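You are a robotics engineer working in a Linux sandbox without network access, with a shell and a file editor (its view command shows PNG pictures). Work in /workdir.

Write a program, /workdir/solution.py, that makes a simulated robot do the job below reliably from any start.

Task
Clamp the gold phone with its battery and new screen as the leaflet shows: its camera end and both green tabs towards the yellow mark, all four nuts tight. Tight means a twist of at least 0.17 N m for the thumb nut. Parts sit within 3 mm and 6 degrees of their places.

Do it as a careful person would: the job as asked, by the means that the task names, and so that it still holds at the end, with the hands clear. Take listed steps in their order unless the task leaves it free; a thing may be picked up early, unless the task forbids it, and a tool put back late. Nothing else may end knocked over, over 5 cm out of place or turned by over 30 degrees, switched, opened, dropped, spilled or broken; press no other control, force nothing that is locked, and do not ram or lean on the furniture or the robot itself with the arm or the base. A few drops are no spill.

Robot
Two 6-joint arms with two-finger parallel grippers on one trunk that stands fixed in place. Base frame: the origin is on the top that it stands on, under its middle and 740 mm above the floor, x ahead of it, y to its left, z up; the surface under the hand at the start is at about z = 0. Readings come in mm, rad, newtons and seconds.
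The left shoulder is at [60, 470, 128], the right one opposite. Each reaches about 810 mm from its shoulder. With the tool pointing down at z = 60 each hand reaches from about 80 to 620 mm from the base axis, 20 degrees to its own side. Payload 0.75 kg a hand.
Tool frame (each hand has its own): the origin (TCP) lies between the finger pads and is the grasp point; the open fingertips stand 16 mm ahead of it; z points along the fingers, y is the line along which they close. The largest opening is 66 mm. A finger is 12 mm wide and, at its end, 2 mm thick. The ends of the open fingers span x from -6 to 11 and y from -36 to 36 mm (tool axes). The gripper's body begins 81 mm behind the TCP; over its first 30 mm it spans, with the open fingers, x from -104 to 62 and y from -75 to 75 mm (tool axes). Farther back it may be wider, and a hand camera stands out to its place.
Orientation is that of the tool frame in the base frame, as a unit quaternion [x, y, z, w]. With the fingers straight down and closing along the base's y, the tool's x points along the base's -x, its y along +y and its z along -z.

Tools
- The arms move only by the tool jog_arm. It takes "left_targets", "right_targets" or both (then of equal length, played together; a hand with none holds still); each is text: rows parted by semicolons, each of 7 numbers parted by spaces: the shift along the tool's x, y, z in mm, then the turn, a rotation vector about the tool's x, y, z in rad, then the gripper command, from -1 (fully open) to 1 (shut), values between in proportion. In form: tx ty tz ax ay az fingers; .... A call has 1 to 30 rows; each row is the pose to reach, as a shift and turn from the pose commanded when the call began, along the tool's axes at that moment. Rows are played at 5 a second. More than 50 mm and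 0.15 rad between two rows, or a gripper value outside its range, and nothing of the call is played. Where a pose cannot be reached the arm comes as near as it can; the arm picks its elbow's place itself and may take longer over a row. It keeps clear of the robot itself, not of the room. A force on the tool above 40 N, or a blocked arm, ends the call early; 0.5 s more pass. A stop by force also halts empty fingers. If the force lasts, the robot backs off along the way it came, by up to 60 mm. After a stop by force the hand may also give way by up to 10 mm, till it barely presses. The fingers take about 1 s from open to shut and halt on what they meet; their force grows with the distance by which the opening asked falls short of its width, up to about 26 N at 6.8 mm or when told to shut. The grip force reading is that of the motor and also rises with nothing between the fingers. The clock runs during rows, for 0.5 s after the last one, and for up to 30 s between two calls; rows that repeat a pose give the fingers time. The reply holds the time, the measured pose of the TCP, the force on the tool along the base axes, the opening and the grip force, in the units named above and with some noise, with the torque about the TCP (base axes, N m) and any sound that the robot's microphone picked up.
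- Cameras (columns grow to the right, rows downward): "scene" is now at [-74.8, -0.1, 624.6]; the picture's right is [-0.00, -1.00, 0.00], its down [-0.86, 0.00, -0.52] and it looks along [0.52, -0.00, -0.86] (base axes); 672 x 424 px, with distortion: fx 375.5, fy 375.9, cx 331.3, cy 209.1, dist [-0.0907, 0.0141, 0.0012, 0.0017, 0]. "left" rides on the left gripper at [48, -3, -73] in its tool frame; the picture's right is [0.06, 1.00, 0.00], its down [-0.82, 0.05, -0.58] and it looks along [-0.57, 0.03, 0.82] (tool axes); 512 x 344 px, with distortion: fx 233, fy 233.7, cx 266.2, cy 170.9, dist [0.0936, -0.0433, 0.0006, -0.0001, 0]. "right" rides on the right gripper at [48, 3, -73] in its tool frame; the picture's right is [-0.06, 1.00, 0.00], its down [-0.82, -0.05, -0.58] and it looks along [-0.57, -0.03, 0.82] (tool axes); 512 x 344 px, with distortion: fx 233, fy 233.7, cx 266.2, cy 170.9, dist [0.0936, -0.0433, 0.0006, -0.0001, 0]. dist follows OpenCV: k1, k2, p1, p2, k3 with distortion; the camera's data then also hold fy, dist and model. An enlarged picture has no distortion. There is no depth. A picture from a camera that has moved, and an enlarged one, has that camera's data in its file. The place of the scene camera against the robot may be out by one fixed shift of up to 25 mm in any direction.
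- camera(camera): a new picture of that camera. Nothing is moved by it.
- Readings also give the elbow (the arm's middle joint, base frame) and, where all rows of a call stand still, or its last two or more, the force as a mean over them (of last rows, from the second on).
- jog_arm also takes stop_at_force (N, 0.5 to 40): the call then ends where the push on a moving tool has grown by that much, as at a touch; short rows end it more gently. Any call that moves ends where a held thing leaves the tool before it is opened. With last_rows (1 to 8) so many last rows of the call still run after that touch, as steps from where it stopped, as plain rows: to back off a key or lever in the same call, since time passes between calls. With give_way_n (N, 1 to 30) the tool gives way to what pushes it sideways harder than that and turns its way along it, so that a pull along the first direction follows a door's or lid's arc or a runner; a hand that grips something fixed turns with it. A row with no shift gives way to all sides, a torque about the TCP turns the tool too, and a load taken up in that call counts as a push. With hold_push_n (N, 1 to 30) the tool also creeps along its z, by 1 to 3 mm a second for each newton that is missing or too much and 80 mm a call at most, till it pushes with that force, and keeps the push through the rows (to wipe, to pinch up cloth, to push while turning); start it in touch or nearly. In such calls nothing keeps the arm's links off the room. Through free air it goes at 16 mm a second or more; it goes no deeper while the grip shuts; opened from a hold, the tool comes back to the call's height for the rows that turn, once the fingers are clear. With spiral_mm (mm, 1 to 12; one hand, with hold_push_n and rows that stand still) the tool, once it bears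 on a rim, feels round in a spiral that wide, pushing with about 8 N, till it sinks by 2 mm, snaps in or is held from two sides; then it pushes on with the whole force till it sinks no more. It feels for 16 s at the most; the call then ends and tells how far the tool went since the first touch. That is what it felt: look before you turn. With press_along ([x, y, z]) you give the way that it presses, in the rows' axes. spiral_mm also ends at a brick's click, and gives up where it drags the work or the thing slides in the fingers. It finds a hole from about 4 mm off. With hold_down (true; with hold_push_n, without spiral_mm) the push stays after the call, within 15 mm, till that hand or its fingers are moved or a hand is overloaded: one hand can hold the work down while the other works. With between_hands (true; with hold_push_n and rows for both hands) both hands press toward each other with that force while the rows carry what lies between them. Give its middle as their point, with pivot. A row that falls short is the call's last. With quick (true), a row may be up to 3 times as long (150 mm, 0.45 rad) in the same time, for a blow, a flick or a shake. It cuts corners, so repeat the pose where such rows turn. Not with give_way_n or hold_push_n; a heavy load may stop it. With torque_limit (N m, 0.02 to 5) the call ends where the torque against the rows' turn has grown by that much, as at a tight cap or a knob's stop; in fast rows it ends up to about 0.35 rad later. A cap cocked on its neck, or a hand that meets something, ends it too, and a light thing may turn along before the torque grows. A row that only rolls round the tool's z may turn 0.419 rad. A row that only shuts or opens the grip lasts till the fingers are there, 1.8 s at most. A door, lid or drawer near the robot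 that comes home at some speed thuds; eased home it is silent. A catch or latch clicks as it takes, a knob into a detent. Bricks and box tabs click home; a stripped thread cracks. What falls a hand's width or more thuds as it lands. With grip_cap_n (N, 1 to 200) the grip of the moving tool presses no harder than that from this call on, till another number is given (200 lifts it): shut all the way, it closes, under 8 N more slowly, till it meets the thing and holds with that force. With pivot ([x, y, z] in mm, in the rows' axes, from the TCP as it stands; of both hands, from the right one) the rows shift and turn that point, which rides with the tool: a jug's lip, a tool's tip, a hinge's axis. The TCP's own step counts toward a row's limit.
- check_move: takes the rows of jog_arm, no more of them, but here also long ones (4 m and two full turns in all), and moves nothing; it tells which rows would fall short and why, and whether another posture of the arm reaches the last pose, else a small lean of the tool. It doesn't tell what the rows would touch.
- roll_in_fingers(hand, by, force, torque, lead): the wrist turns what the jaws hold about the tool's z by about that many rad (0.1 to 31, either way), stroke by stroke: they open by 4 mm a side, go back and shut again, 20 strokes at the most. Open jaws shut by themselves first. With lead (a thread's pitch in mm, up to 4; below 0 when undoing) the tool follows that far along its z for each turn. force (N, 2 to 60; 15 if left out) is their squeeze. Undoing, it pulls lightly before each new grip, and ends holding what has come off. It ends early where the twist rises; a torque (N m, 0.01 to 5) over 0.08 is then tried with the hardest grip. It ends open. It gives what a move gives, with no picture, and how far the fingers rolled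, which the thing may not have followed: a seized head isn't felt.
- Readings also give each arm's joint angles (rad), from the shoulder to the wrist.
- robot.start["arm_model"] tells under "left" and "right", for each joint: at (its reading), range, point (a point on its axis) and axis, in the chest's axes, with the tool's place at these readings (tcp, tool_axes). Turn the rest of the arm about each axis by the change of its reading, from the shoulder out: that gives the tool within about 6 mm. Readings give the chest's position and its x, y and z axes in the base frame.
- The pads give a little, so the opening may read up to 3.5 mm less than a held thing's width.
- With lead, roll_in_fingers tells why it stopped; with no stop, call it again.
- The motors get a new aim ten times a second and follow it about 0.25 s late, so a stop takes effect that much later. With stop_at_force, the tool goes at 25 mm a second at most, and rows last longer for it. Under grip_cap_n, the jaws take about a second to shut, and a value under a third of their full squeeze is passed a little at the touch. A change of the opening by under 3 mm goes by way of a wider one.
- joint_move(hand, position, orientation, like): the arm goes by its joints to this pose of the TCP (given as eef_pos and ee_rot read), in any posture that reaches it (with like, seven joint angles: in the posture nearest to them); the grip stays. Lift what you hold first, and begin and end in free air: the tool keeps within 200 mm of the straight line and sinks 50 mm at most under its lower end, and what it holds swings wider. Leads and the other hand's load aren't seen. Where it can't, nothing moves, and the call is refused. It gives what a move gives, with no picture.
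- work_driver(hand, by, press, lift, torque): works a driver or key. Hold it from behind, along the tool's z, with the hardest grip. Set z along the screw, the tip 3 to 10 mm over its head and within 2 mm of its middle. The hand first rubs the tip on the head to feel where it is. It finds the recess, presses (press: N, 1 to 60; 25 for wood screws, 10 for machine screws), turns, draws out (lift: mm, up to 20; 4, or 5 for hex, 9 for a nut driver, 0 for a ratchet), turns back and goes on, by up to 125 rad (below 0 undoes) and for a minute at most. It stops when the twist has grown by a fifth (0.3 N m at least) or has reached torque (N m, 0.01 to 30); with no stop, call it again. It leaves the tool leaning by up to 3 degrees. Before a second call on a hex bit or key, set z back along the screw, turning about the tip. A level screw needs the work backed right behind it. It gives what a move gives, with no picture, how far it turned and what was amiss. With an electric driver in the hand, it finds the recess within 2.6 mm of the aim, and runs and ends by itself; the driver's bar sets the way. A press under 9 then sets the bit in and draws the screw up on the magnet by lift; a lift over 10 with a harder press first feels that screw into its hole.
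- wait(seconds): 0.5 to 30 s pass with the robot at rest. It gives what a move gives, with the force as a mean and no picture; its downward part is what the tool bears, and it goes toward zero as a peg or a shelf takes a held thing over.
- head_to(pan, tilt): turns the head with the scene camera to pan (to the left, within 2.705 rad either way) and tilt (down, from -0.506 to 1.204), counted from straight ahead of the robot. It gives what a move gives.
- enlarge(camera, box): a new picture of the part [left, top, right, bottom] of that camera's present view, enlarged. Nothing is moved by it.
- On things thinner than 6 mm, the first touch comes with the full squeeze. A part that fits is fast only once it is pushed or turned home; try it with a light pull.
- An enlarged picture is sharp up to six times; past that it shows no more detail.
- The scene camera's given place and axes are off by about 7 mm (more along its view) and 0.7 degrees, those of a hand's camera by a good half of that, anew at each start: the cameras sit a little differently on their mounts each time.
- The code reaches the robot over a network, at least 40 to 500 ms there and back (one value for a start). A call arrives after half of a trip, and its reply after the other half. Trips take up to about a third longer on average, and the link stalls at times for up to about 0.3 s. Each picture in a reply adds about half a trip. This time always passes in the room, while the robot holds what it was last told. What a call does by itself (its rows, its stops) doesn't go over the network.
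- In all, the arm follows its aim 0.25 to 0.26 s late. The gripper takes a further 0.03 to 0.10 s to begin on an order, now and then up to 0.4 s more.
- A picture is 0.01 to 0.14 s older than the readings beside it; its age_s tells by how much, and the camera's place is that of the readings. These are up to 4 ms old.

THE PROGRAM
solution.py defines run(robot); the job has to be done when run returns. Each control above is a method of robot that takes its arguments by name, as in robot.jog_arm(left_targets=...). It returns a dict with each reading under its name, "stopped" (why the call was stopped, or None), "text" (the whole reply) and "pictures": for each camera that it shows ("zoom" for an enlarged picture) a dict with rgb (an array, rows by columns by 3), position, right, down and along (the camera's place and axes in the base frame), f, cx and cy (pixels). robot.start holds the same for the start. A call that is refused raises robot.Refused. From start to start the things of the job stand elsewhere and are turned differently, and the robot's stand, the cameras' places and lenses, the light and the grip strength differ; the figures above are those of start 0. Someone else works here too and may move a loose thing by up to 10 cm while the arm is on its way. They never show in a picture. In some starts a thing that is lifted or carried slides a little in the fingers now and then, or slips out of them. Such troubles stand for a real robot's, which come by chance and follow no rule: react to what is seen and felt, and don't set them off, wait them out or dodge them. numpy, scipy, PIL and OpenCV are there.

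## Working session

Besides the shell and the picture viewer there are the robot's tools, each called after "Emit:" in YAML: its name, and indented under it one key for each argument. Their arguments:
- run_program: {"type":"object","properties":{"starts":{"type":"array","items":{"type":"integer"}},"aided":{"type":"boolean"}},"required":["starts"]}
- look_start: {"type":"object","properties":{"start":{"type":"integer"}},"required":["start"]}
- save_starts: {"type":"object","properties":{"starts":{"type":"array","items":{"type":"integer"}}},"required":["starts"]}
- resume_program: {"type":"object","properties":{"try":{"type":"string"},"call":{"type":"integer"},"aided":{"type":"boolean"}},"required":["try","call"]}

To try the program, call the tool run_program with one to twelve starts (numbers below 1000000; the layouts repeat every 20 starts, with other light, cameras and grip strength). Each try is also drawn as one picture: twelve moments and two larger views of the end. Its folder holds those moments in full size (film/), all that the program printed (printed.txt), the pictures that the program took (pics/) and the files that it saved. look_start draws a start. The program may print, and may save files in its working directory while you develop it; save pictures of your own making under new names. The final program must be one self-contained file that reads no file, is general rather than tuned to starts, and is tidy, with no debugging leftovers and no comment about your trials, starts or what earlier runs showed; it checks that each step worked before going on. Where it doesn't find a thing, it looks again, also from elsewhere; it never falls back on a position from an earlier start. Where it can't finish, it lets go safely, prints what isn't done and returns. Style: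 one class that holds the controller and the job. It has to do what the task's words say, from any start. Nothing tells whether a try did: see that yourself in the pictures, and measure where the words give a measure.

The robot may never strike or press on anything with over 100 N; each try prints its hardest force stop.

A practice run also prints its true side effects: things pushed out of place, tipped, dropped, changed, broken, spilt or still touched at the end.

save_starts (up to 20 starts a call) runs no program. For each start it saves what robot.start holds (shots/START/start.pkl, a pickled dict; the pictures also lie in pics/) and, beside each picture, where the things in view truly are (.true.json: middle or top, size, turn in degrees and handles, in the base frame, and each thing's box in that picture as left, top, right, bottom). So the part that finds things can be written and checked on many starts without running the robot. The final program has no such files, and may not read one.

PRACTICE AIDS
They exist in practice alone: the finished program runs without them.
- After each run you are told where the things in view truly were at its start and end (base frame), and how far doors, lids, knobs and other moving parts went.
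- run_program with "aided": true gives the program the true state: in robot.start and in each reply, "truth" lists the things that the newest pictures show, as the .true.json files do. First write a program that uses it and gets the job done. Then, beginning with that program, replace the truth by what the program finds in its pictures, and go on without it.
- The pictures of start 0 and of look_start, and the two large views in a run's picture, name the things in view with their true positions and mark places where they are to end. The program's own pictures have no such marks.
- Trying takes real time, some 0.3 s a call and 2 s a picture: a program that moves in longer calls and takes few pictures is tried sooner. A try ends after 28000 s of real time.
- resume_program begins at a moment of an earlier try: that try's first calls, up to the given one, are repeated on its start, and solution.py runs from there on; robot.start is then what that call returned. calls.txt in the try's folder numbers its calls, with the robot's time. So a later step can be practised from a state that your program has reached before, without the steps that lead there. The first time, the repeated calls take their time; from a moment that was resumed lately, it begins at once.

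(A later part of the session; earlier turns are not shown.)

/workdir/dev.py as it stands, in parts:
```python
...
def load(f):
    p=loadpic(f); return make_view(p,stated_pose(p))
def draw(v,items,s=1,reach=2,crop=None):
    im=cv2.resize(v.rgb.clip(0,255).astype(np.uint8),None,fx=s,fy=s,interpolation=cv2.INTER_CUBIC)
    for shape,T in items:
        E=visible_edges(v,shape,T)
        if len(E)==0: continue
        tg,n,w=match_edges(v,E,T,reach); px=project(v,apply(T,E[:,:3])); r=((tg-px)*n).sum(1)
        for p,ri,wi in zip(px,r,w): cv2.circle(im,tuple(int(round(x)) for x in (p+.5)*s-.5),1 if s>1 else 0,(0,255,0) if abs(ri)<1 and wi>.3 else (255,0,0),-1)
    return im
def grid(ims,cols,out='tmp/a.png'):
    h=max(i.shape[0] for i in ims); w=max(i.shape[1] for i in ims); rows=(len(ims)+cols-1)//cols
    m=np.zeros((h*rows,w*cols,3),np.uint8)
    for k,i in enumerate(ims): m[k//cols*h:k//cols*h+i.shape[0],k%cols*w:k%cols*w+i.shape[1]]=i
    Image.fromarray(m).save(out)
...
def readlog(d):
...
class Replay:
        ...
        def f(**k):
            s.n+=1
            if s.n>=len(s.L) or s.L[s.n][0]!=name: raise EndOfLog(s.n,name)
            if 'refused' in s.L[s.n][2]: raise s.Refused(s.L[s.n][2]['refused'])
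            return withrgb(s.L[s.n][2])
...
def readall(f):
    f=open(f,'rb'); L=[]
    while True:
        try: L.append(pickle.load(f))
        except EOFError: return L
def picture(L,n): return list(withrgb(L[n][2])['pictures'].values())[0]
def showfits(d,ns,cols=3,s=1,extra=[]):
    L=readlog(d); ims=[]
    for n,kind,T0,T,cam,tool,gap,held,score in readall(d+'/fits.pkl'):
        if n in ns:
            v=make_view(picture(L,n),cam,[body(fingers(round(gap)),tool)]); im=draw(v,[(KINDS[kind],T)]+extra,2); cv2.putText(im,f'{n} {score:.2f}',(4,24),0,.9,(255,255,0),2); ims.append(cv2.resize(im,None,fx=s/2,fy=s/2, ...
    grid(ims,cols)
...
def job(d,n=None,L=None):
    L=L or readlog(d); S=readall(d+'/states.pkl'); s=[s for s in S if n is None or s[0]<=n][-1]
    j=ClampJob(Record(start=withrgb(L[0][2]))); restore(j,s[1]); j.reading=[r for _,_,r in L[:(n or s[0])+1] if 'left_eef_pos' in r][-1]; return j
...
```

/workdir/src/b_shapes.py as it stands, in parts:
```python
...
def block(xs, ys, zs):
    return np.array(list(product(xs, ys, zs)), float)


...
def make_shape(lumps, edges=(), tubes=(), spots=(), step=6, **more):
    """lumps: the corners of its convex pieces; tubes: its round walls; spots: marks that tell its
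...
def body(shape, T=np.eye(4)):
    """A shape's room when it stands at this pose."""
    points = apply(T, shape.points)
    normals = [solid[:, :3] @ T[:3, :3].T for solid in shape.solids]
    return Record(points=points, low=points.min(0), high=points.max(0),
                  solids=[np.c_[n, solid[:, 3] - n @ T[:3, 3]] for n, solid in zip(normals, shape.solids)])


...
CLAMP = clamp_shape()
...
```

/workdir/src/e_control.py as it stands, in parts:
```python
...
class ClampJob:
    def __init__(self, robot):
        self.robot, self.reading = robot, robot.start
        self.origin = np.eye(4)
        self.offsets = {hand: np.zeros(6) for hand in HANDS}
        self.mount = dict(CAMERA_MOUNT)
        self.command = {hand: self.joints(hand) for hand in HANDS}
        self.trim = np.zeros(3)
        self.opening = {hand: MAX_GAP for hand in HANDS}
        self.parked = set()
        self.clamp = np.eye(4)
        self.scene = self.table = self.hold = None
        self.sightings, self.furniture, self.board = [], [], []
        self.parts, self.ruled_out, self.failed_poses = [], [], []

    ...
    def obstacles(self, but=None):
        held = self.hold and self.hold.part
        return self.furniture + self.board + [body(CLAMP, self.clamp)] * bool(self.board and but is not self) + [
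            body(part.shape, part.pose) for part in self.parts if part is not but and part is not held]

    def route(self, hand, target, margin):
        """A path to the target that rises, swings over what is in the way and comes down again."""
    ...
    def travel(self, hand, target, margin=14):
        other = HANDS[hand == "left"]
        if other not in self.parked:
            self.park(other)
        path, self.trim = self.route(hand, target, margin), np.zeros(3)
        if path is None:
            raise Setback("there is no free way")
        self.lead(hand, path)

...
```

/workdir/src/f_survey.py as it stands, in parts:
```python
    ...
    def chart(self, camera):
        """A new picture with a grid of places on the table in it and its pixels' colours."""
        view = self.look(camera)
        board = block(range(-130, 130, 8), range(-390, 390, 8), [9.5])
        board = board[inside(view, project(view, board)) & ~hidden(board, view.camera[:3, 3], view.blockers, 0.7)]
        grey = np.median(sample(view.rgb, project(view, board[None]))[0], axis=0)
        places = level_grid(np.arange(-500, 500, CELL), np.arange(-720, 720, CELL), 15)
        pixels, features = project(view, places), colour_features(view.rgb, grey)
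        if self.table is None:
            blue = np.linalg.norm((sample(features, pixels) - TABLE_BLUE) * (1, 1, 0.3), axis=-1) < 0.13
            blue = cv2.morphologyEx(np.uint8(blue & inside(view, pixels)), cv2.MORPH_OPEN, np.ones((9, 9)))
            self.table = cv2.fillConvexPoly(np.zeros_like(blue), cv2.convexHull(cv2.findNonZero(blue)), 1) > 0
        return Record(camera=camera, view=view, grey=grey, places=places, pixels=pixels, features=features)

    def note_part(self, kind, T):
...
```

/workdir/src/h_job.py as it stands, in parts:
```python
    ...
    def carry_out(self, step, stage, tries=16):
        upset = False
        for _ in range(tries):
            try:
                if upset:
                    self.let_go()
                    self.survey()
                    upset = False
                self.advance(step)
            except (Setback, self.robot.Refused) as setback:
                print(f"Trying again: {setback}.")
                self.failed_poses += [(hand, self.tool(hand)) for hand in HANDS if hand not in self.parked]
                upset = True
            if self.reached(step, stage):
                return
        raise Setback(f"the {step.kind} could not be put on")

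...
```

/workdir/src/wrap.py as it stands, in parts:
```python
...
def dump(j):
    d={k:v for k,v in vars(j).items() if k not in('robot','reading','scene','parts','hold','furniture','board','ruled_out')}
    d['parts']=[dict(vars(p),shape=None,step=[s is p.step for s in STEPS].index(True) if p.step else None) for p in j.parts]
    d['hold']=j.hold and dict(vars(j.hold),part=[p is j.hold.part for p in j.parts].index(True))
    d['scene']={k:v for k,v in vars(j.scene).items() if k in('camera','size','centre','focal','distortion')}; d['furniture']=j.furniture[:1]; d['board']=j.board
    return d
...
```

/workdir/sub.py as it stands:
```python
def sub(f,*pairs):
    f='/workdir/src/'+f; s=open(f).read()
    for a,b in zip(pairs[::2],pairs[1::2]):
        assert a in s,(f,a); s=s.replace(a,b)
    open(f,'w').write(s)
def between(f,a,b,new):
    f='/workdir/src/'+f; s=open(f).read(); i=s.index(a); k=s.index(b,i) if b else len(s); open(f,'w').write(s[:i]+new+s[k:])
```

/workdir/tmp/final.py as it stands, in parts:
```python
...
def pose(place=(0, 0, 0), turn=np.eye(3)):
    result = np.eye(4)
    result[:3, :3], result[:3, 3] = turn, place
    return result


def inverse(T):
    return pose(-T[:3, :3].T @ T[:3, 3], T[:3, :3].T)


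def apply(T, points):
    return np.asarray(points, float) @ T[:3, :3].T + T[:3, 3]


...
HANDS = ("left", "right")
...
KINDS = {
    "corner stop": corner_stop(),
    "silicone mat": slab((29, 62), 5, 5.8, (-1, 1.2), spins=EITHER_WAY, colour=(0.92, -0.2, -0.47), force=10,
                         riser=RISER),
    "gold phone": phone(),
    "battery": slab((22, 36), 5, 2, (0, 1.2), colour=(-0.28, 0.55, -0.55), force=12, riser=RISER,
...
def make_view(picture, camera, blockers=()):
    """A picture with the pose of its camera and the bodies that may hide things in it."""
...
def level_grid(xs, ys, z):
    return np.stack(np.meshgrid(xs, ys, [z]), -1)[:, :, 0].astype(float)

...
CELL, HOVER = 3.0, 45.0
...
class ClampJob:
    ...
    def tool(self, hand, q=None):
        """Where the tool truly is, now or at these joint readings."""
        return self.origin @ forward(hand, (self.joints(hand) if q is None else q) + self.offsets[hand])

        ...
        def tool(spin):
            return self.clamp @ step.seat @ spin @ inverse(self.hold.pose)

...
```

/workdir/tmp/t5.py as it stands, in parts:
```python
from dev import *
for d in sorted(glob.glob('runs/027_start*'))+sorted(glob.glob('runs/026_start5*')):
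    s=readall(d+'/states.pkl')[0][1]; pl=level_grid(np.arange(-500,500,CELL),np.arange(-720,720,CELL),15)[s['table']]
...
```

View /workdir/start0/pics/000_scene.png

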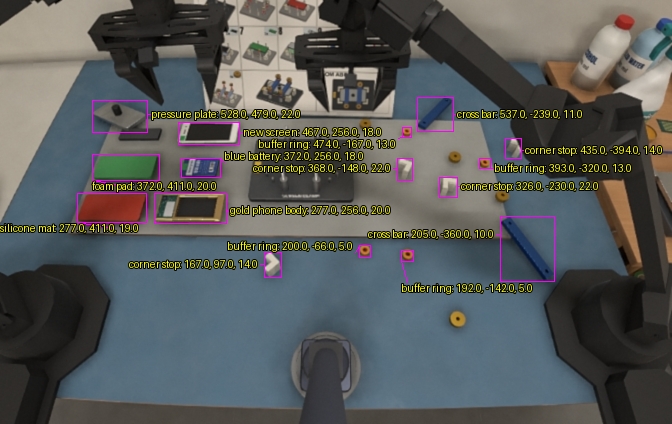

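```bash
cd /workdir; cat sum.sh; cat tmp/ins.py; cat tmp/cases.py; cat tmp/t2.py; ls runs | tail -30; nproc
```

```text
#!/bin/bash
# sum.sh run start [from-call] [to-call]
python3 - "$@" <<'P'
import sys,re,glob
d=glob.glob(f'/workdir/runs/{int(sys.argv[1]):03d}_start{sys.argv[2]}')[0]
a=int(sys.argv[3]) if len(sys.argv)>3 else None; b=int(sys.argv[4]) if len(sys.argv)>4 else 1e9
n=0; line=''
for l in open(d+'/dev.txt'):
    m=re.match(r'\[(\d+) (\d+)s [^\]]*\] *(.*)',l); t=m.group(3) if m else l.strip(); n=int(m.group(1)) if m else n
    t=re.sub(r' +',' ',t).replace('[ ','[').replace(' ]',']').replace('; the commanded pose is now the measured one','')
    if a is not None:
        if a<=n<=b: print(n,t[:150])
        continue
    if t.startswith('PLAN'):
        p=re.match(r'PLAN (\d+) (\w+ )?(\w+) (l|r)\w+ cost (\S+) at .*?\] tilt (\d+) lean (\d+) \d+ (.*)',t)
        line+=f" |{n} {p[1]}{p[4]}"+(f" c{float(p[5]):.0f}" if float(p[5])>1 else '')+(f" t{p[6]}" if int(p[6])>5 and int(p[6])<175 else '')+(f" L{p[7]}" if int(p[7])>8 else '')+('' if p[8]=='seat' else ' stage')+':'
    elif t.startswith('sight'):
        s=float(re.search(r'score (\S+)',t).group(1))
        if s<0.55: line+=f' s{s:.2f}'
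    elif t.startswith('sink'): line+='v' if 'True' in t else 'X'
    elif t.startswith('sway'): line+='~'
    elif t.startswith('wiggle'): line+='w'
    elif t.startswith('STROKE'): line+='O' if 'stop' in t else 'o'
    elif t.startswith('turn'): last=re.search(r'tq (\S+)',t)[1]; line+='.'
    elif t.startswith('TIGHT run'): line+='' if t[-1]=='1' else '!'
    elif t.startswith('TIGHT'): line+=(last if 'last' in dir() else '')+('' if t[-1]=='2' else '!')+' '
    elif t.startswith('SETBACK'): line+=f' <{n} '+t[11:64]+'>'
    elif t.startswith('NUDGE'): line+=f' N{n}'+('+' if 'True' in t else '-')
    elif t.startswith('DROP'): line+=f' ##{n} '+t[5:40]
    elif t.startswith('SURVEY'): line+=' S'+t[7:]
    elif t.startswith(('GAVE','END','Trace','REFUSED')): line+=f' {t[:60]}'+(f' {n} {m.group(2)}s' if t=='END' else '')
print(d[-9:].split('start')[1],line)
P
import re,sys,glob
d=glob.glob(f'/workdir/runs/{int(sys.argv[1]):03d}_start{sys.argv[2]}')[0]; a,b=int(sys.argv[3]),int(sys.argv[4]); out=''
for l in open(d+'/dev.txt'):
    m=re.match(r'\[(\d+) (\d+)s [^\]]*\] *(.*)',l)
    if not m or not a<=int(m[1])<=b: continue
    t=re.sub(r' +',' ',m[3]).replace('[ ','[').replace(' ]',']')
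    t=re.sub(r'-?\d+\.\d\d+',lambda x:f'{float(x[0]):.1f}',t) if not t.startswith(('sight','PLAN')) else t
    if t.startswith('settle'): out+=f'\n{m[1]} '+t[7:].replace('True','T').replace('False','F').replace('miss ','m').replace('trim ','t')
    elif t.startswith('sight'):
        v=re.search(r'score (\S+).*\[(.*)\]',t); w=v[2].split(); out+=f' s{v[1]}({w[0]},{w[2]},{w[4]})'
    elif t.startswith('off'): out+=' '+t.split(' F')[0]
    elif t.startswith('sway'): out+='\n    '+t
    elif t.startswith(('PLAN','clamp','SETBACK')): out+=f'\n{m[1]} '+t
print(out)
from dev import *
import re
TN={'gold phone':'gold phone body','battery':'blue battery'}
def cases(run,kinds):
    out=[]
    for d in sorted(glob.glob(f'runs/{run:03d}_start*')):
        L=None
        for l in open(d+'/dev.txt'):
            m=re.match(r'\[(\d+) \d+s [^\]]*\] *ident (\w+) ([a-z ]+) \[(.*)\] up (\S+) merit (\S+)',l)
            if m and m[3] in kinds and int(m[1])>62:
                L=L or readlog(d); n=int(m[1]); T=[x for k in range(n,0,-1) for x in L[k][2].get('truth') or [] if x['name']==TN.get(m[3],m[3])][0]
                out.append(Record(d=d,L=L,n=n,cam=m[2],kind=m[3],at=np.array(m[4].split(),float),up=float(m[5]),merit=float(m[6]),true=T))
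    return out
if __name__=='__main__':
    last=None; ims=[]
    for c in cases(27,list(KINDS)[1:6]):
        key=(c.d,c.kind,tuple(np.round(np.array(c.true['centre'])/3)))
        if key!=last:
            print(f"\n{c.d[-2:]} {c.n} {c.kind[-6:]} true {np.array(c.true['centre']).astype(int)} t{c.true['tilt']}:",end=''); k=0
            im=cv2.resize(picture(c.L,c.n)['rgb'],(336,212),interpolation=cv2.INTER_AREA); cv2.putText(im,f'{c.d[-2:]} {c.n}',(4,20),0,.7,(255,255,0),2); ims.append(im)
        last=key; k+=1
        if k<4: print(f" {c.cam[0]}{c.at.astype(int)}t{np.degrees(np.arccos(c.up)):.0f}m{c.merit}".replace('  ',' '),end='')
    grid(ims,5); print(c.true)
from dev import *
d='runs/026_start48'; L=readlog(d)
for n,cam in ((191,'scene'),(196,'scene'),(200,'left'),(205,'left'),(237,'left'),(258,'left'),(278,'left')):
    j=job(d,n,L); j.hold=None; j.clamp=np.eye(4); j.parts=[p for p in j.parts if p.kind!='silicone mat']
    j.call=lambda name,**k:withrgb(L[n][2]); j.robot.start=withrgb(L[0][2])
    T=j.scene.camera if cam=='scene' else j.tool(cam)@j.mount[cam]
    v=make_view(picture(L,n),T,j.obstacles()+([] if cam=='scene' else j.hand_bodies(cam,j.tool(cam))[:1])); j.look=lambda *a,**k:v
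    eye=T[:3,3]; true=np.array([-2,0,37.]); place=eye+(true-eye)*(eye[2]-15)/(eye[2]-37)+(3,-3,0)
    t=time.time(); f,_=j.identify(cam,KINDS['silicone mat'],place,0.0)
    print(n,round(f.merit,2),apply(f.pose,KINDS['silicone mat'].middle),f.pose[:3,2],round(time.time()-t,1))
025_start23
025_start29
025_start36
025_start38
025_start4
025_start7
026_start44
026_start45
026_start46
026_start48
026_start49
026_start50
026_start52
026_start53
026_start55
026_start57
026_start58
026_start59
027_start60
027_start61
027_start62
027_start63
027_start64
027_start65
027_start66
027_start67
027_start68
027_start69
027_start70
027_start71
2
```

```bash
cd /workdir && cat > tmp/t3.py <<'E'
from dev import *
ims=[]
for d in sorted(glob.glob('runs/027_start*'))+sorted(glob.glob('runs/026_start*')):
    S=readall(d+'/states.pkl'); s=S[0][1]
    places=level_grid(np.arange(-500, 500, CELL), np.arange(-720, 720, CELL), 15)
    P=apply(inverse(s['origin']),places[s['table']])
    print(d[-6:],P.min(0)[:2].round(),P.max(0)[:2].round(),inverse(s['origin'])[:2,3].round(),round(np.degrees(np.arctan2(s['origin'][1,0],s['origin'][0,0]))), 'work',places[s['table']].min(0)[:2],places[s['table']].max(0)[:2])
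    ims.append(np.repeat(np.uint8(s['table'].T[::-1,::-1]*255)[::2,::2,None],3,2))
grid(ims,6)
E
python3 -m tmp.t3; ./sum.sh 27 63
```

```text
tart60 [ -50. -533.] [723. 628.] [373.  49.] 0 work [-422. -582.] [349. 579.]
tart61 [ -46. -538.] [729. 626.] [377.  46.] 0 work [-422. -582.] [352. 579.]
tart62 [ -98. -582.] [676. 579.] [324.   0.] 0 work [-422. -582.] [352. 579.]
tart63 [ -47. -582.] [673. 585.] [320.   2.] 0 work [-368. -582.] [352. 582.]
tart64 [ -55. -532.] [718. 630.] [368.  51.] 0 work [-422. -582.] [349. 579.]
tart65 [ -48. -531.] [728. 633.] [376.  53.] 0 work [-422. -582.] [352. 579.]
tart66 [ -59. -544.] [727. 628.] [371.  44.] 1 work [-422. -582.] [352. 579.]
tart67 [ -25. -532.] [722. 632.] [366.  51.] 0 work [-389. -582.] [352. 579.]
tart68 [ -36. -588.] [728. 581.] [378.  -3.] 1 work [-410. -582.] [349. 582.]
tart69 [ -56. -538.] [727. 631.] [372.  48.] 1 work [-422. -582.] [349. 579.]
tart70 [ -55. -532.] [717. 630.] [367.  51.] 0 work [-422. -582.] [349. 579.]
tart71 [ -41. -530.] [726. 633.] [374.  52.] 0 work [-413. -582.] [349. 579.]
tart44 [ -48. -533.] [718. 630.] [368.  50.] 0 work [-416. -582.] [349. 579.]
tart45 [ -35. -530.] [728. 633.] [376.  53.] 0 work [-410. -582.] [352. 579.]
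tart46 [ -57. -542.] [727. 629.] [371.  45.] 1 work [-422. -582.] [349. 579.]
tart48 [ -30. -588.] [729. 581.] [377.  -3.] 1 work [-404. -582.] [352. 582.]
tart49 [ -55. -538.] [726. 628.] [372.  48.] 1 work [-422. -582.] [349. 579.]
tart50 [ -24. -532.] [719. 630.] [367.  51.] 0 work [-392. -582.] [352. 579.]
tart52 [ -51. -534.] [728. 632.] [375.  51.] 0 work [-422. -582.] [352. 579.]
tart53 [ -48. -535.] [725. 629.] [374.  48.] 0 work [-422. -582.] [349. 579.]
tart55 [ -52. -532.] [723. 631.] [372.  51.] 0 work [-422. -582.] [349. 579.]
tart57 [  -3. -533.] [676. 632.] [323.  53.] 0 work [-326. -585.] [352. 579.]
tart58 [ -51. -528.] [672. 634.] [318.  53.] 0 work [-368. -582.] [352. 579.]
tart59 [ -23. -585.] [730. 582.] [378.  -1.] 0 work [-398. -582.] [349. 582.]
63  s0.10 S20 |61 0r:~v |81 1r:~v |104 2r c3 L15:~v |125 3r c9 t89 L29 stage: s0.09 <129 advance the corner stop is not where it was> s0.14 S20 |134 3r c9 t90 L30 stage: <136 advance stopped in row 22 (right hand): the force on > S20 |139 3r c9 t90 L45 stage: <141 advance stopped in row 21 (right hand): the arm was b> S20 |144 3r c9 t90 L45 stage: <146 advance stopped in row 21 (right hand): the arm was b> S20 |149 3r c14 t90 L30 stage: <151 advance stopped in row 22 (right hand): the force on > S20 |154 3r c14 t90 L45 stage: <156 advance stopped in row 20 (right hand): the arm was b> S20 |159 3r c19 t90 L30 stage: <161 advance stopped in row 22 (right hand): the force on > GAVE UP the corner stop could not be put on END 161 386s
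```

```bash
cd /workdir && ./sum.sh 27 63 124 137; python3 - <<'E'
from dev import *
d='runs/027_start63'; L=readlog(d)
j=job(d,134,L)
for p in j.parts:
    if p.kind=='corner stop': print(p.pose[:3,3],p.pose[:3,2])
for n in (136,141,146,151,156,161):
    r=L[n][2]; j.reading=r; T=j.tool('right'); print(n,T[:3,3],T[:3,2],r['right_wrist_force'])
print([ (x['name'],x.get('centre'),x.get('size')) for x in L[0][2]['truth'] if x['name'] not in ('corner stop','buffer ring','thumb nut','cross bar')])
print(sorted(glob.glob(d+'/film/*')))
E
ls runs/027_start63
```

```text
125 sight corner stop score 0.82 n 74 [0.1 0.3 1.4 -0.8 1. -0.5]
125 PLAN 3 corner stop right cost 8.8 at [391. -399. 12.] tilt 89 lean 29 60 [132. 77. 3.]
128 sight corner stop score 0.09 n 6 [-10.8 5.6 2.4 1. -0.1 -8.]
129 ident right corner stop [382. -402. 19.] up 0.88 merit 0.13
129 SETBACK in advance the corner stop is not where it was
133 sight corner stop score 0.14 n 22 [1.7 3.9 0.8 -4.6 0.5 0.6]
134 ident scene corner stop [462. -470. 12.] up 0.01 merit 1.01
134 SURVEY 20
134 PLAN 3 corner stop right cost 8.83 at [465. -456. 12.] tilt 90 lean 30 60 [132. 77. 3.]
134 STOPPED 135 stopped in row 22 (right hand): the force on the tool passed its limit at 40 N (the readings are from after the stop)
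136 SETBACK in advance stopped in row 22 (right hand): the force on the tool passed its limit at 40 N (the readings are from after the stop)
63 
[ 27.8 -60.7  20. ] [-0.  0.  1.]
[-27.8 -60.7  20. ] [-0.  0.  1.]
[27.8 60.7 20. ] [-0.  0.  1.]
[ 147.13 -457.13   12.58] [-0.22 -0.98  0.01]
136 [ 140.39 -480.48  252.  ] [ 0.17  0.46 -0.87] [-1.0, 0.5, 3.7]
141 [ 152.29 -469.45  174.09] [ 0.19  0.67 -0.72] [0.2, -1.3, 0.1]
146 [ 147.25 -469.96  175.04] [ 0.19  0.67 -0.72] [0.6, 0.0, -0.8]
151 [ 143.71 -478.08  250.62] [ 0.2   0.45 -0.87] [0.9, -0.1, -0.9]
156 [ 145.71 -473.76  180.51] [ 0.17  0.68 -0.71] [0.4, 0.2, 0.2]
161 [ 141.   -477.09  249.52] [ 0.18  0.45 -0.87] [0.6, -0.3, -0.5]
[('silicone mat', [227.0, 361.0, 19.0], [124.0, 58.0, 5.0]), ('blue battery', [322.0, 206.0, 18.0], [72.0, 44.0, 5.0]), ('gold phone body', [227.0, 206.0, 20.0], [124.0, 58.0, 8.0]), ('new screen', [417.0, 206.0, 18.0], [124.0, 58.0, 3.0]), ('foam pad', [322.0, 361.0, 20.0], [124.0, 58.0, 8.0]), ('pressure plate', [489.0, 348.0, 19.0], [124.0, 58.0, 28.0])]
['runs/027_start63/film/00_0s.png', 'runs/027_start63/film/01_21s.png', 'runs/027_start63/film/02_49s.png', 'runs/027_start63/film/03_68s.png', 'runs/027_start63/film/04_95s.png', 'runs/027_start63/film/05_121s.png', 'runs/027_start63/film/06_152s.png', 'runs/027_start63/film/07_194s.png', 'runs/027_start63/film/08_244s.png', 'runs/027_start63/film/09_288s.png', 'runs/027_start63/film/10_331s.png', 'runs/027_start63/film/11_386s.png']
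calls.txt
dev.txt
film
film.png
fits.pkl
log.pkl
pics
printed.txt
solution.py
states.pkl
```

```bash
cd /workdir && python3 - <<'E'
from dev import *
ims=[]
for d in ('runs/027_start63','runs/027_start60','runs/027_start62','runs/026_start57'):
    L=readlog(d)
    n=[k for k,(nm,a,r) in enumerate(L) if nm=='camera' and a.get('camera')=='scene'][-1]
    ims.append(picture(L,n)['rgb'])
grid(ims,2)
E
```

```text
(no output)
```

View /workdir/tmp/a.png

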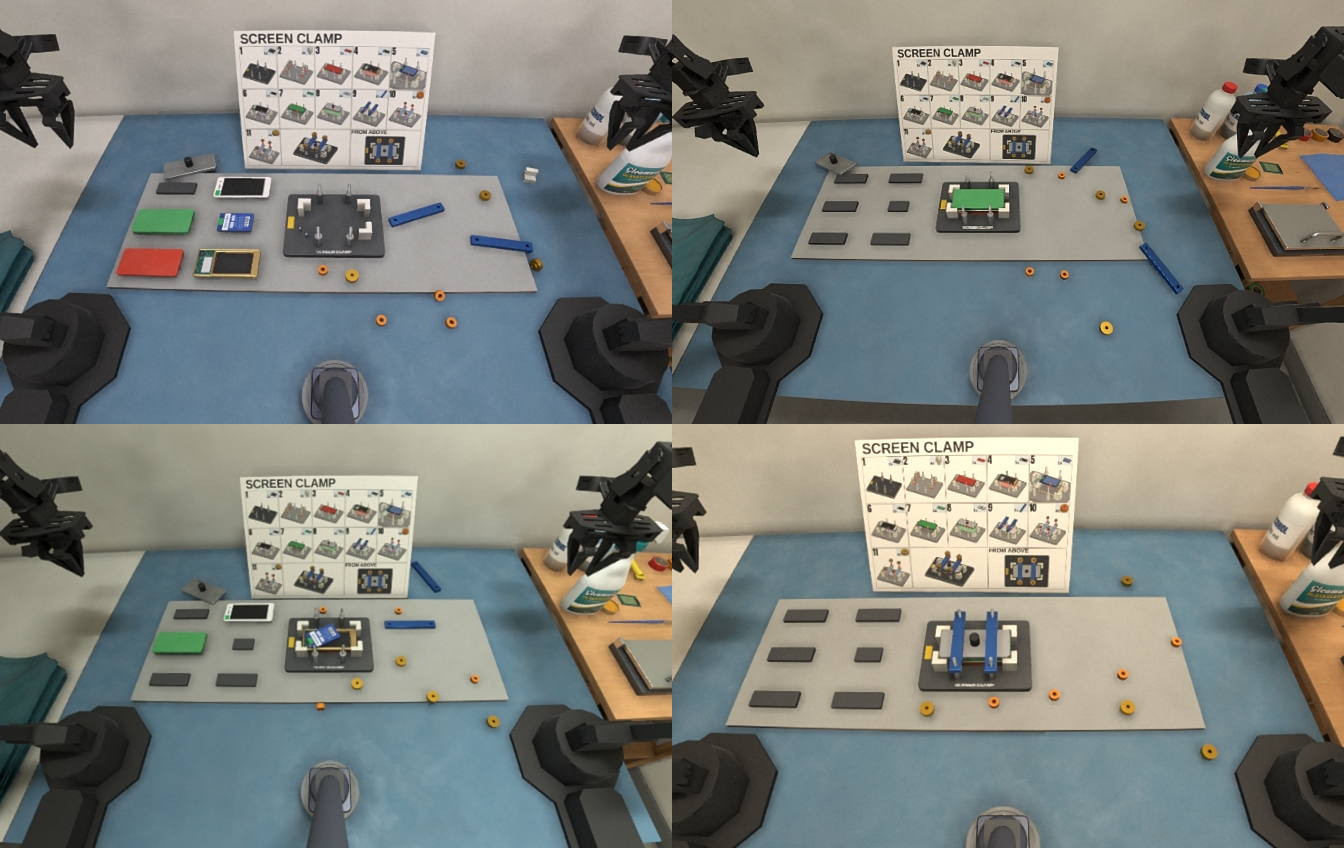

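```bash
cd /workdir && python3 - <<'E'
from sub import *
sub('src/e_control.py','''        self.scene = self.table = self.hold = None
        self.sightings, self.furniture, self.board = [], [], []
''','''        self.scene = self.table = self.hold = self.aim = None
        self.sightings, self.furniture, self.board, self.walls = [], [], [], []
''','''        return self.furniture + self.board + [body(CLAMP, self.clamp)] * bool(self.board and but is not self) + [
            body(part.shape, part.pose) for part in self.parts if part is not but and part is not held]
''','''        clamp = [body(CLAMP, self.clamp)] if self.board and but is not self else []
        return self.furniture + self.walls + self.board + clamp + [
            body(part.shape, part.pose) for part in self.parts if part is not but and part is not held]
''','''        path, self.trim = self.route(hand, target, margin), np.zeros(3)
''','''        path, self.trim, self.aim = self.route(hand, target, margin), np.zeros(3), (hand, target)
''')
sub('src/f_survey.py','''cv2.convexHull(cv2.findNonZero(blue)), 1) > 0
''','''cv2.convexHull(cv2.findNonZero(blue)), 1) > 0
            self.walls = walls_round(places[self.table])
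''')
sub('src/h_job.py','''            try:
                if upset:
''','''            try:
                self.aim = None
                if upset:
''','''                self.failed_poses += [(hand, self.tool(hand)) for hand in HANDS if hand not in self.parked]
''','''                self.failed_poses += [self.aim] if self.aim else []
''')
s=open('src/b_shapes.py').read().rstrip('\n')+'''


def walls_round(table):
    """Bodies that stand for whatever is beside and behind these points of the table."""
    (front, right, _), (back, left, _) = table.min(0) - 25, table.max(0) + 25
    spans = (((front, back), (right - 300, right), (0, 290)), ((front, back), (left, left + 300), (0, 290)),
             ((back, back + 300), (right, left), (0, 600)))
    return [body(make_shape([block(*span)], step=300)) for span in spans]

'''
open('src/b_shapes.py','w').write(s)
E
./sum.sh 27 71; python3 tmp/ins.py 27 71 140 330 | cut -c1-200 | head -70
```

```text
71  s0.16 S20 |65 0r:w~v |89 1r L15:~v |110 2l:~v |135 3r c3 stage: |153 3l:w~v |177 4l: ##186 4 [-4. 7. 86.] <187 advance dropped> S20 |193 4l c9 t14 L14 stage: |210 4l:XwX~~~XwXwXwXwX <289 settle a pose is out of reach> <292 set_down stopped in row 5 (left hand): the force on t> S20 |304 4l c2: |306 4l c8 stage: <315 set_down stopped in row 2 (left hand): the held thing> S20 |325 4l c3: GAVE UP the silicone mat could not be put on END 327 691s

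144 T 4 m[0.1 -0.6 -0.5] t[1.3 -0.1 1.3] s0.8(0.4,-0.2,1.) s0.69(-0.1,0.1,0.)
153 PLAN 3 corner stop left cost 0.02 at [160. 40. 0.] tilt 0 lean 0 0 seat s0.81(0.,0.2,-0.2)
159 T 1 m[-0.2 0.8 -0.5] t[0. 0. 0.] s0.78(0.1,0.9,0.2) s0.78(1.4,2.5,4.3)
165 clamp [0.5 0. 0.2 0. -0.1 -0.]
169 F 4 m[-0.3 -1.9 0.6] t[0.3 -0.7 0.4] s0.83(-0.,-0.,0.) off [-0.6 0.8 4.5] 4.5
    sway miss [-0.4 -0.2 1.9] s0.83(-0.1,-0.,-0.2) off [-0.5 -0.3 0.9] 1.0 s0.84(-0.2,1.3,-0.1)
177 PLAN 4 silicone mat left cost 0.1 at [277. 411. 17.] tilt 1 lean 1 0 seat s0.98(0.8,1.1,0.2)
182 T 2 m[-0.1 0.7 0.3] t[0.8 -0.1 0.8] s0.94(-0.3,0.4,0.2)
187 SETBACK in advance dropped
193 PLAN 4 silicone mat left cost 8.56 at [372. 60. 37.] tilt 14 lean 14 0 [145. 100. 0.] s0.91(1.6,-1.6,-0.3)
200 T 4 m[1.1 -0.3 -0.9] t[0.7 0.1 -0.2] s0.88(-0.4,0.6,0.5) s0.93(-0.4,0.2,-0.)
210 PLAN 4 silicone mat left cost 0.61 at [145. 100. 0.] tilt 0 lean 0 0 seat s0.97(1.2,-0.4,-0.3)
215 T 2 m[0.2 -1.3 -0.7] t[-0.1 -1.6 0.1] s0.91(-0.4,0.4,0.1) s0.88(-0.7,0.,0.2)
222 clamp [0.1 0.2 -0.2 0.1 -0.1 0.1]
223 T 1 m[-0.1 0.3 -0.4] t[0. 0. 0.] s0.89(-3.,-0.1,1.4) off [0.1 4.1 23.4] 24.8
227 clamp [0.1 0.1 0.1 0.1 -0.1 0.1]
230 T 3 m[0.5 -0.5 0.2] t[1.5 -0.8 1.0] s0.87(3.1,-0.9,7.1) off [-0.4 -3.1 19.8] 27.6
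235 clamp [0.4 0. -0.1 0.1 -0.1 0.1]
239 T 4 m[0. 0.8 1.6] t[1.1 0.7 1.9] s0.84(0.3,0.,0.2) off [0.7 -0.5 24.9] 25.1
    sway miss [1.1 0.1 6.1] s0.78(-3.4,-0.5,10.7) off [1.7 3.6 13.0] 24.9
    sway miss [0.9 0.1 6.4] s0.85(1.7,-0.7,-0.2) off [1.5 2.8 12.8] 24.5
    sway miss [0.8 -1.0 7.3] s0.86(0.2,-0.1,-0.4) off [1.4 2.5 12.7] 24.1
249 clamp [0.1 -0.1 0. 0.1 -0.1 0.2]
253 T 4 m[-0.1 -0.1 0.6] t[-0.1 -0.3 -1.8] s0.76(-0.4,0.1,2.2) off [0.8 -3.9 25.7] 29.8
259 clamp [0.4 -0. -0.1 0. -0.2 0.1]
263 T 4 m[-0.4 -0.7 -0.6] t[-0.2 0.0 -1.4] s0.74(0.4,0.,0.4) off [-0.1 1.1 29.0] 30.2
269 clamp [0.4 0.2 -0.1 0. -0.1 0.1]
273 F 4 m[-0.7 0.6 1.4] t[-0.2 -0.3 -2.0] s0.81(2.4,-1.,3.6) off [0.5 -6.4 24.3] 30.2
279 clamp [0.4 -0. -0.2 0. -0.1 0.]
283 F 4 m[-0.1 1.1 -0.1] t[3.4 -6. -3.9] s0.88(-0.1,0.,9.3) off [0.5 -4.2 17.3] 30.6
289 clamp [-2.7 2.2 -0.3 0. -0.2 -1.3]
289 SETBACK in settle a pose is out of reach
292 SETBACK in set_down stopped in row 5 (left hand): the force on the tool passed its limit at 40 N (the readings are from after the stop); the commanded pose is now the measured one s0.92(-1.3,0.2,-
304 PLAN 4 silicone mat left cost 2.11 at [146. 100. 6.] tilt 0 lean 0 0 seat s0.98(0.4,-6.3,-0.1)
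306 PLAN 4 silicone mat left cost 7.65 at [146. 101. -0.] tilt 1 lean 1 0 [142. 122. 0.] s0.97(0.3,-0.2,0.3)
311 T 2 m[-0.6 0.4 0.2] t[1.0 -0.5 0.8]
315 SETBACK in set_down stopped in row 2 (left hand): the held thing left the tool; the commanded pose is now the measured one
325 PLAN 4 silicone mat left cost 3.11 at [147. 100. 3.] tilt 0 lean 0 0 seat s0.96(16.5,-3.2,-0.5)Traceback (most recent call last):
  File "<stdin>", line 2, in <module>
  File "/workdir/sub.py", line 2, in sub
    f='/workdir/src/'+f; s=open(f).read()
                           ~~~~^^^
FileNotFoundError: [Errno 2] No such file or directory: '/workdir/src/src/e_control.py'
```

```bash
cd /workdir && python3 - <<'E'
from sub import *
sub('e_control.py','''        self.scene = self.table = self.hold = None
        self.sightings, self.furniture, self.board = [], [], []
''','''        self.scene = self.table = self.hold = self.aim = None
        self.sightings, self.furniture, self.board, self.walls = [], [], [], []
''','''        return self.furniture + self.board + [body(CLAMP, self.clamp)] * bool(self.board and but is not self) + [
            body(part.shape, part.pose) for part in self.parts if part is not but and part is not held]
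''','''        clamp = [body(CLAMP, self.clamp)] if self.board and but is not self else []
        return self.furniture + self.walls + self.board + clamp + [
            body(part.shape, part.pose) for part in self.parts if part is not but and part is not held]
''','''        path, self.trim = self.route(hand, target, margin), np.zeros(3)
''','''        path, self.trim, self.aim = self.route(hand, target, margin), np.zeros(3), (hand, target)
''')
sub('f_survey.py','''cv2.convexHull(cv2.findNonZero(blue)), 1) > 0
''','''cv2.convexHull(cv2.findNonZero(blue)), 1) > 0
            self.walls = walls_round(places[self.table])
''')
sub('h_job.py','''            try:
                if upset:
''','''            try:
                self.aim = None
                if upset:
''','''                self.failed_poses += [(hand, self.tool(hand)) for hand in HANDS if hand not in self.parked]
''','''                self.failed_poses += [self.aim] if self.aim else []
''')
s=open('src/b_shapes.py').read().rstrip('\n')+'''


def walls_round(table):
    """Bodies that stand for whatever is beside and behind these points of the table."""
    (front, right, _), (back, left, _) = table.min(0) - 25, table.max(0) + 25
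    spans = (((front, back), (right - 300, right), (0, 290)), ((front, back), (left, left + 300), (0, 290)),
             ((back, back + 300), (right, left), (0, 600)))
    return [body(make_shape([block(*span)], step=300)) for span in spans]

'''
open('src/b_shapes.py','w').write(s)
E
python3 - <<'E'
from dev import *
d='runs/027_start71'; L=readlog(d)
F=[f for f in readall(d+'/fits.pkl') if 215<=f[0]<=290]
print([f[0] for f in F])
showfits(d,[f[0] for f in F][1:7],3,1)
j=job(d,210,L)
for n in range(220,236):
    nm,a,r=L[n]
    if 'left_eef_pos' in r:
        j.reading=r; T=j.tool('left'); print(n,nm,len(a.get('left_targets','').split(';')),T[:3,3],T[:3,2],r['left_wrist_force'],r['left_finger_gap'],r['left_gripper_force'])
    for x in r.get('truth') or []:
        if x['name']=='silicone mat': print('    ',n,apply(j.origin,x['centre']),x.get('tilt'),x.get('turn'))
E
```

```text
[218, 221, 225, 233, 241, 243, 245, 247, 257, 267, 277, 287]
220 jog_arm 2 [ 0.33  2.39 78.42] [ 0.    0.01 -1.  ] [-0.8, -0.4, -0.2] 57.5 8.3
     220 [-2.04 -0.21 63.64] 1 None
     221 [-2.04 -0.21 63.64] 1 None
     222 [-2.04 -0.21 63.64] 1 None
223 jog_arm 7 [ 0.02  0.89 66.97] [ 0.    0.01 -1.  ] [1.9, -3.4, -0.4] 57.5 7.6
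     223 [-2.04 -1.21 51.64] 1 None
224 jog_arm 6 [ 0.27  1.64 60.1 ] [ 0.01  0.01 -1.  ] [-2.7, 2.5, -1.0] 57.5 8.0
     224 [-2.04 -0.21 44.64] 2 None
     225 [-2.04 -1.21 44.64] 2 None
226 jog_arm 6 [ 0.22  0.89 69.89] [ 0.    0.01 -1.  ] [0.4, -1.7, -0.6] 57.5 7.7
     226 [-2.04 -1.21 54.64] 2 None
     227 [-2.04 -1.21 54.64] 2 None
228 jog_arm 5 [-0.78 -2.7  67.17] [ 0.    0.04 -1.  ] [-1.6, 2.2, -1.9] 57.5 7.7
     228 [-3.06 -4.2  51.64] 1 None
229 jog_arm 8 [-0.62 -2.15 66.47] [ 0.    0.04 -1.  ] [-1.5, 2.4, -1.4] 57.5 7.9
     229 [-3.06 -4.2  51.64] 0 None
230 jog_arm 9 [ 0.61 -3.39 67.6 ] [ 0.01  0.03 -1.  ] [-0.4, -0.1, -1.7] 57.5 7.6
     230 [-1.06 -5.21 52.64] 1 None
231 jog_arm 6 [ 1.1  -4.15 63.87] [ 0.01  0.03 -1.  ] [1.7, -1.6, 3.8] 57.5 8.4
     231 [-1.07 -6.21 48.64] 1 None
232 jog_arm 26 [-0.32 -3.14 55.96] [ 0.    0.03 -1.  ] [0.6, 0.3, -1.1] 57.5 7.5
     232 [-2.06 -4.21 41.64] 7 None
     233 [-2.06 -5.21 41.64] 7 None
234 jog_arm 8 [ 1.55 -5.11 77.39] [ 0.01  0.03 -1.  ] [3.5, -5.0, -0.5] 57.5 7.8
     234 [-0.07 -7.22 62.64] 8 None
     235 [-0.07 -6.22 62.64] 8 None
```

View /workdir/tmp/a.png

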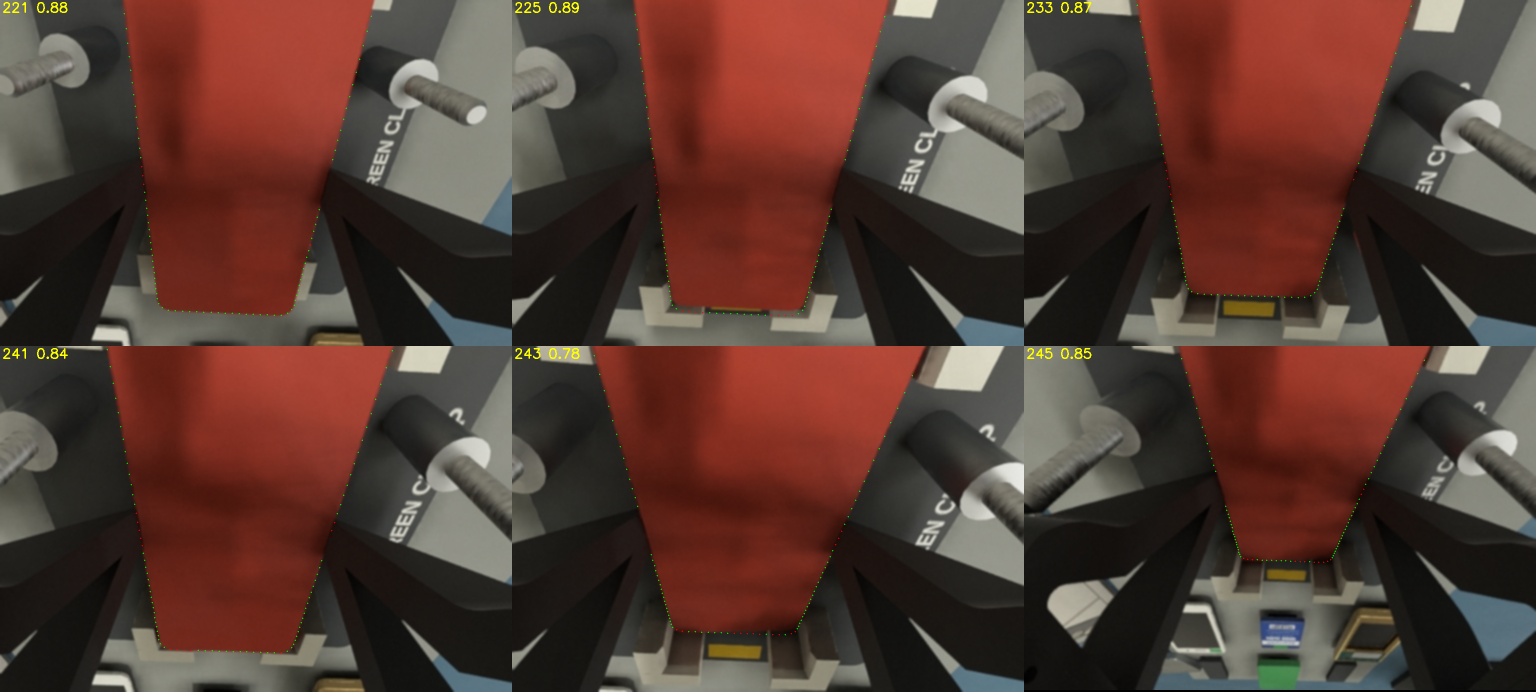

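```bash
cd /workdir && cat > tmp/held.py <<'E'
from dev import *
TN={'gold phone':'gold phone body','battery':'blue battery'}
SL=['silicone mat','gold phone','battery','new screen','foam pad','pressure plate','cross bar']
out=[]
for d in sorted(glob.glob('runs/02[567]_start*')):
    L=readlog(d); S=readall(d+'/states.pkl')
    if not S or 'truth' not in L[0][2]: continue
    O=S[0][1]['origin']
    for n,kind,T0,T,cam,tool,gap,held,score in readall(d+'/fits.pkl'):
        if held and kind in SL:
            tr=[x for x in L[n][2].get('truth') or [] if x['name']==TN.get(kind,kind)]
            if not tr: continue
            m=apply(T,KINDS[kind].middle); x=min(tr,key=lambda x:np.linalg.norm(apply(O,x['centre'])-m))
            out.append(Record(d=d,n=n,kind=kind,T0=T0,T=T,cam=cam,tool=tool,gap=gap,score=score,true=apply(O,x['centre']),tilt=x.get('tilt'),file=list(L[n][2]['pictures'].values())[0]))
for d in {o.d for o in out}:
    os_=[o for o in out if o.d==d]; near=[o for o in os_ if np.hypot(*o.true[:2])<50]
    if len(near)<4: 
        for o in os_: o.bias=None
        continue
    b=np.median([apply(o.T,KINDS[o.kind].middle)-o.true for o in near],0)
    for o in os_: o.bias=b
out=[o for o in out if o.bias is not None and np.hypot(*o.true[:2])<50]
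pickle.dump(out,open('tmp/held.pkl','wb'))
for k in SL:
    e=np.array([(apply(o.T,KINDS[k].middle)-o.true-o.bias)@o.T[:3,:3] for o in out if o.kind==k])
    print(k,len(e),'rms',e.std(0),'>2 along',(abs(e[:,1])>2).sum(),[(o.d[5:8]+o.d[-2:],o.n,round(x,1)) for o,x in zip([o for o in out if o.kind==k],e[:,1].tolist()) if abs(x)>2.2][:12])
E
python3 -m tmp.held
```

```text
silicone mat 103 rms [0.63 1.05 2.27] >2 along 3 [('02645', 192, 8.7), ('02771', 225, 3.0), ('02771', 243, 2.4)]
gold phone 87 rms [0.27 0.38 0.26] >2 along 0 []
battery 83 rms [0.38 0.44 0.46] >2 along 0 []
new screen 77 rms [0.33 0.38 0.44] >2 along 0 []
foam pad 69 rms [0.31 0.4  0.32] >2 along 0 []
pressure plate 52 rms [1.36 0.56 2.07] >2 along 0 []
cross bar 134 rms [0.51 0.71 1.2 ] >2 along 0 []
```

```bash
cd /workdir && python3 - <<'E'
from dev import *
H=pickle.load(open('tmp/held.pkl','rb'))
for o in H:
    if o.d.endswith('71') and o.kind=='silicone mat': print(o.n,'true',(o.true+o.bias).round(1),o.tilt,'fit',apply(o.T,KINDS[o.kind].middle).round(1),np.degrees(o.T[:3,2][:2]).round(1),round(o.score,2))
ims=[]
for o in H:
    if o.d.endswith('71') and o.n in(221,225,241):
        v=make_view(dict(o.file,rgb=np.array(Image.open(o.file['file']).convert('RGB'))),o.cam); im=draw(v,[(KINDS[o.kind],o.T)],3); ims.append(im[800:1032,380:1060])
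grid(ims,2)
E
```

```text
203 true [ 0.3  7.2 62.9] 13 fit [-0.4  5.5 63. ] [  0.5 -13.1] 0.88
221 true [ 0.3  2.2 63.9] 1 fit [ 0.2  1.9 63.8] [0.2 0.1] 0.88
225 true [ 0.3  1.2 44.9] 2 fit [ 0.2  4.3 45.7] [-0.3  1.1] 0.89
233 true [ 0.3 -2.8 41.9] 7 fit [-0.4 -3.  42.4] [-0.7  7. ] 0.87
241 true [ 1.3  1.2 46.9] 1 fit [ 1.  -0.5 47.3] [-0.5 -0. ] 0.84
243 true [ 1.3  1.2 35.9] 12 fit [ 2.   3.6 35.5] [-0.4 10.8] 0.78
245 true [ 1.3  2.2 35.9] 12 fit [ 1.8  2.8 35.2] [-0.4 10.7] 0.85
247 true [ 1.3  2.2 34.9] 11 fit [ 1.7  2.5 35.2] [-0.4 10.3] 0.86
257 true [ 0.2 -4.8 47.9] 5 fit [ 0.9 -4.  48.3] [-0.6  3.5] 0.76
267 true [ 0.3  0.2 51.9] 4 fit [ 0.3  1.  51.4] [-0.6  0.9] 0.74
277 true [ 0.2 -4.8 46.9] 7 fit [ 0.8 -6.2 46.7] [-1.3  5.1] 0.81
287 true [ 1.3 -2.8 39.9] 12 fit [ 0.8 -4.2 39.6] [-2.5 11.4] 0.88
```

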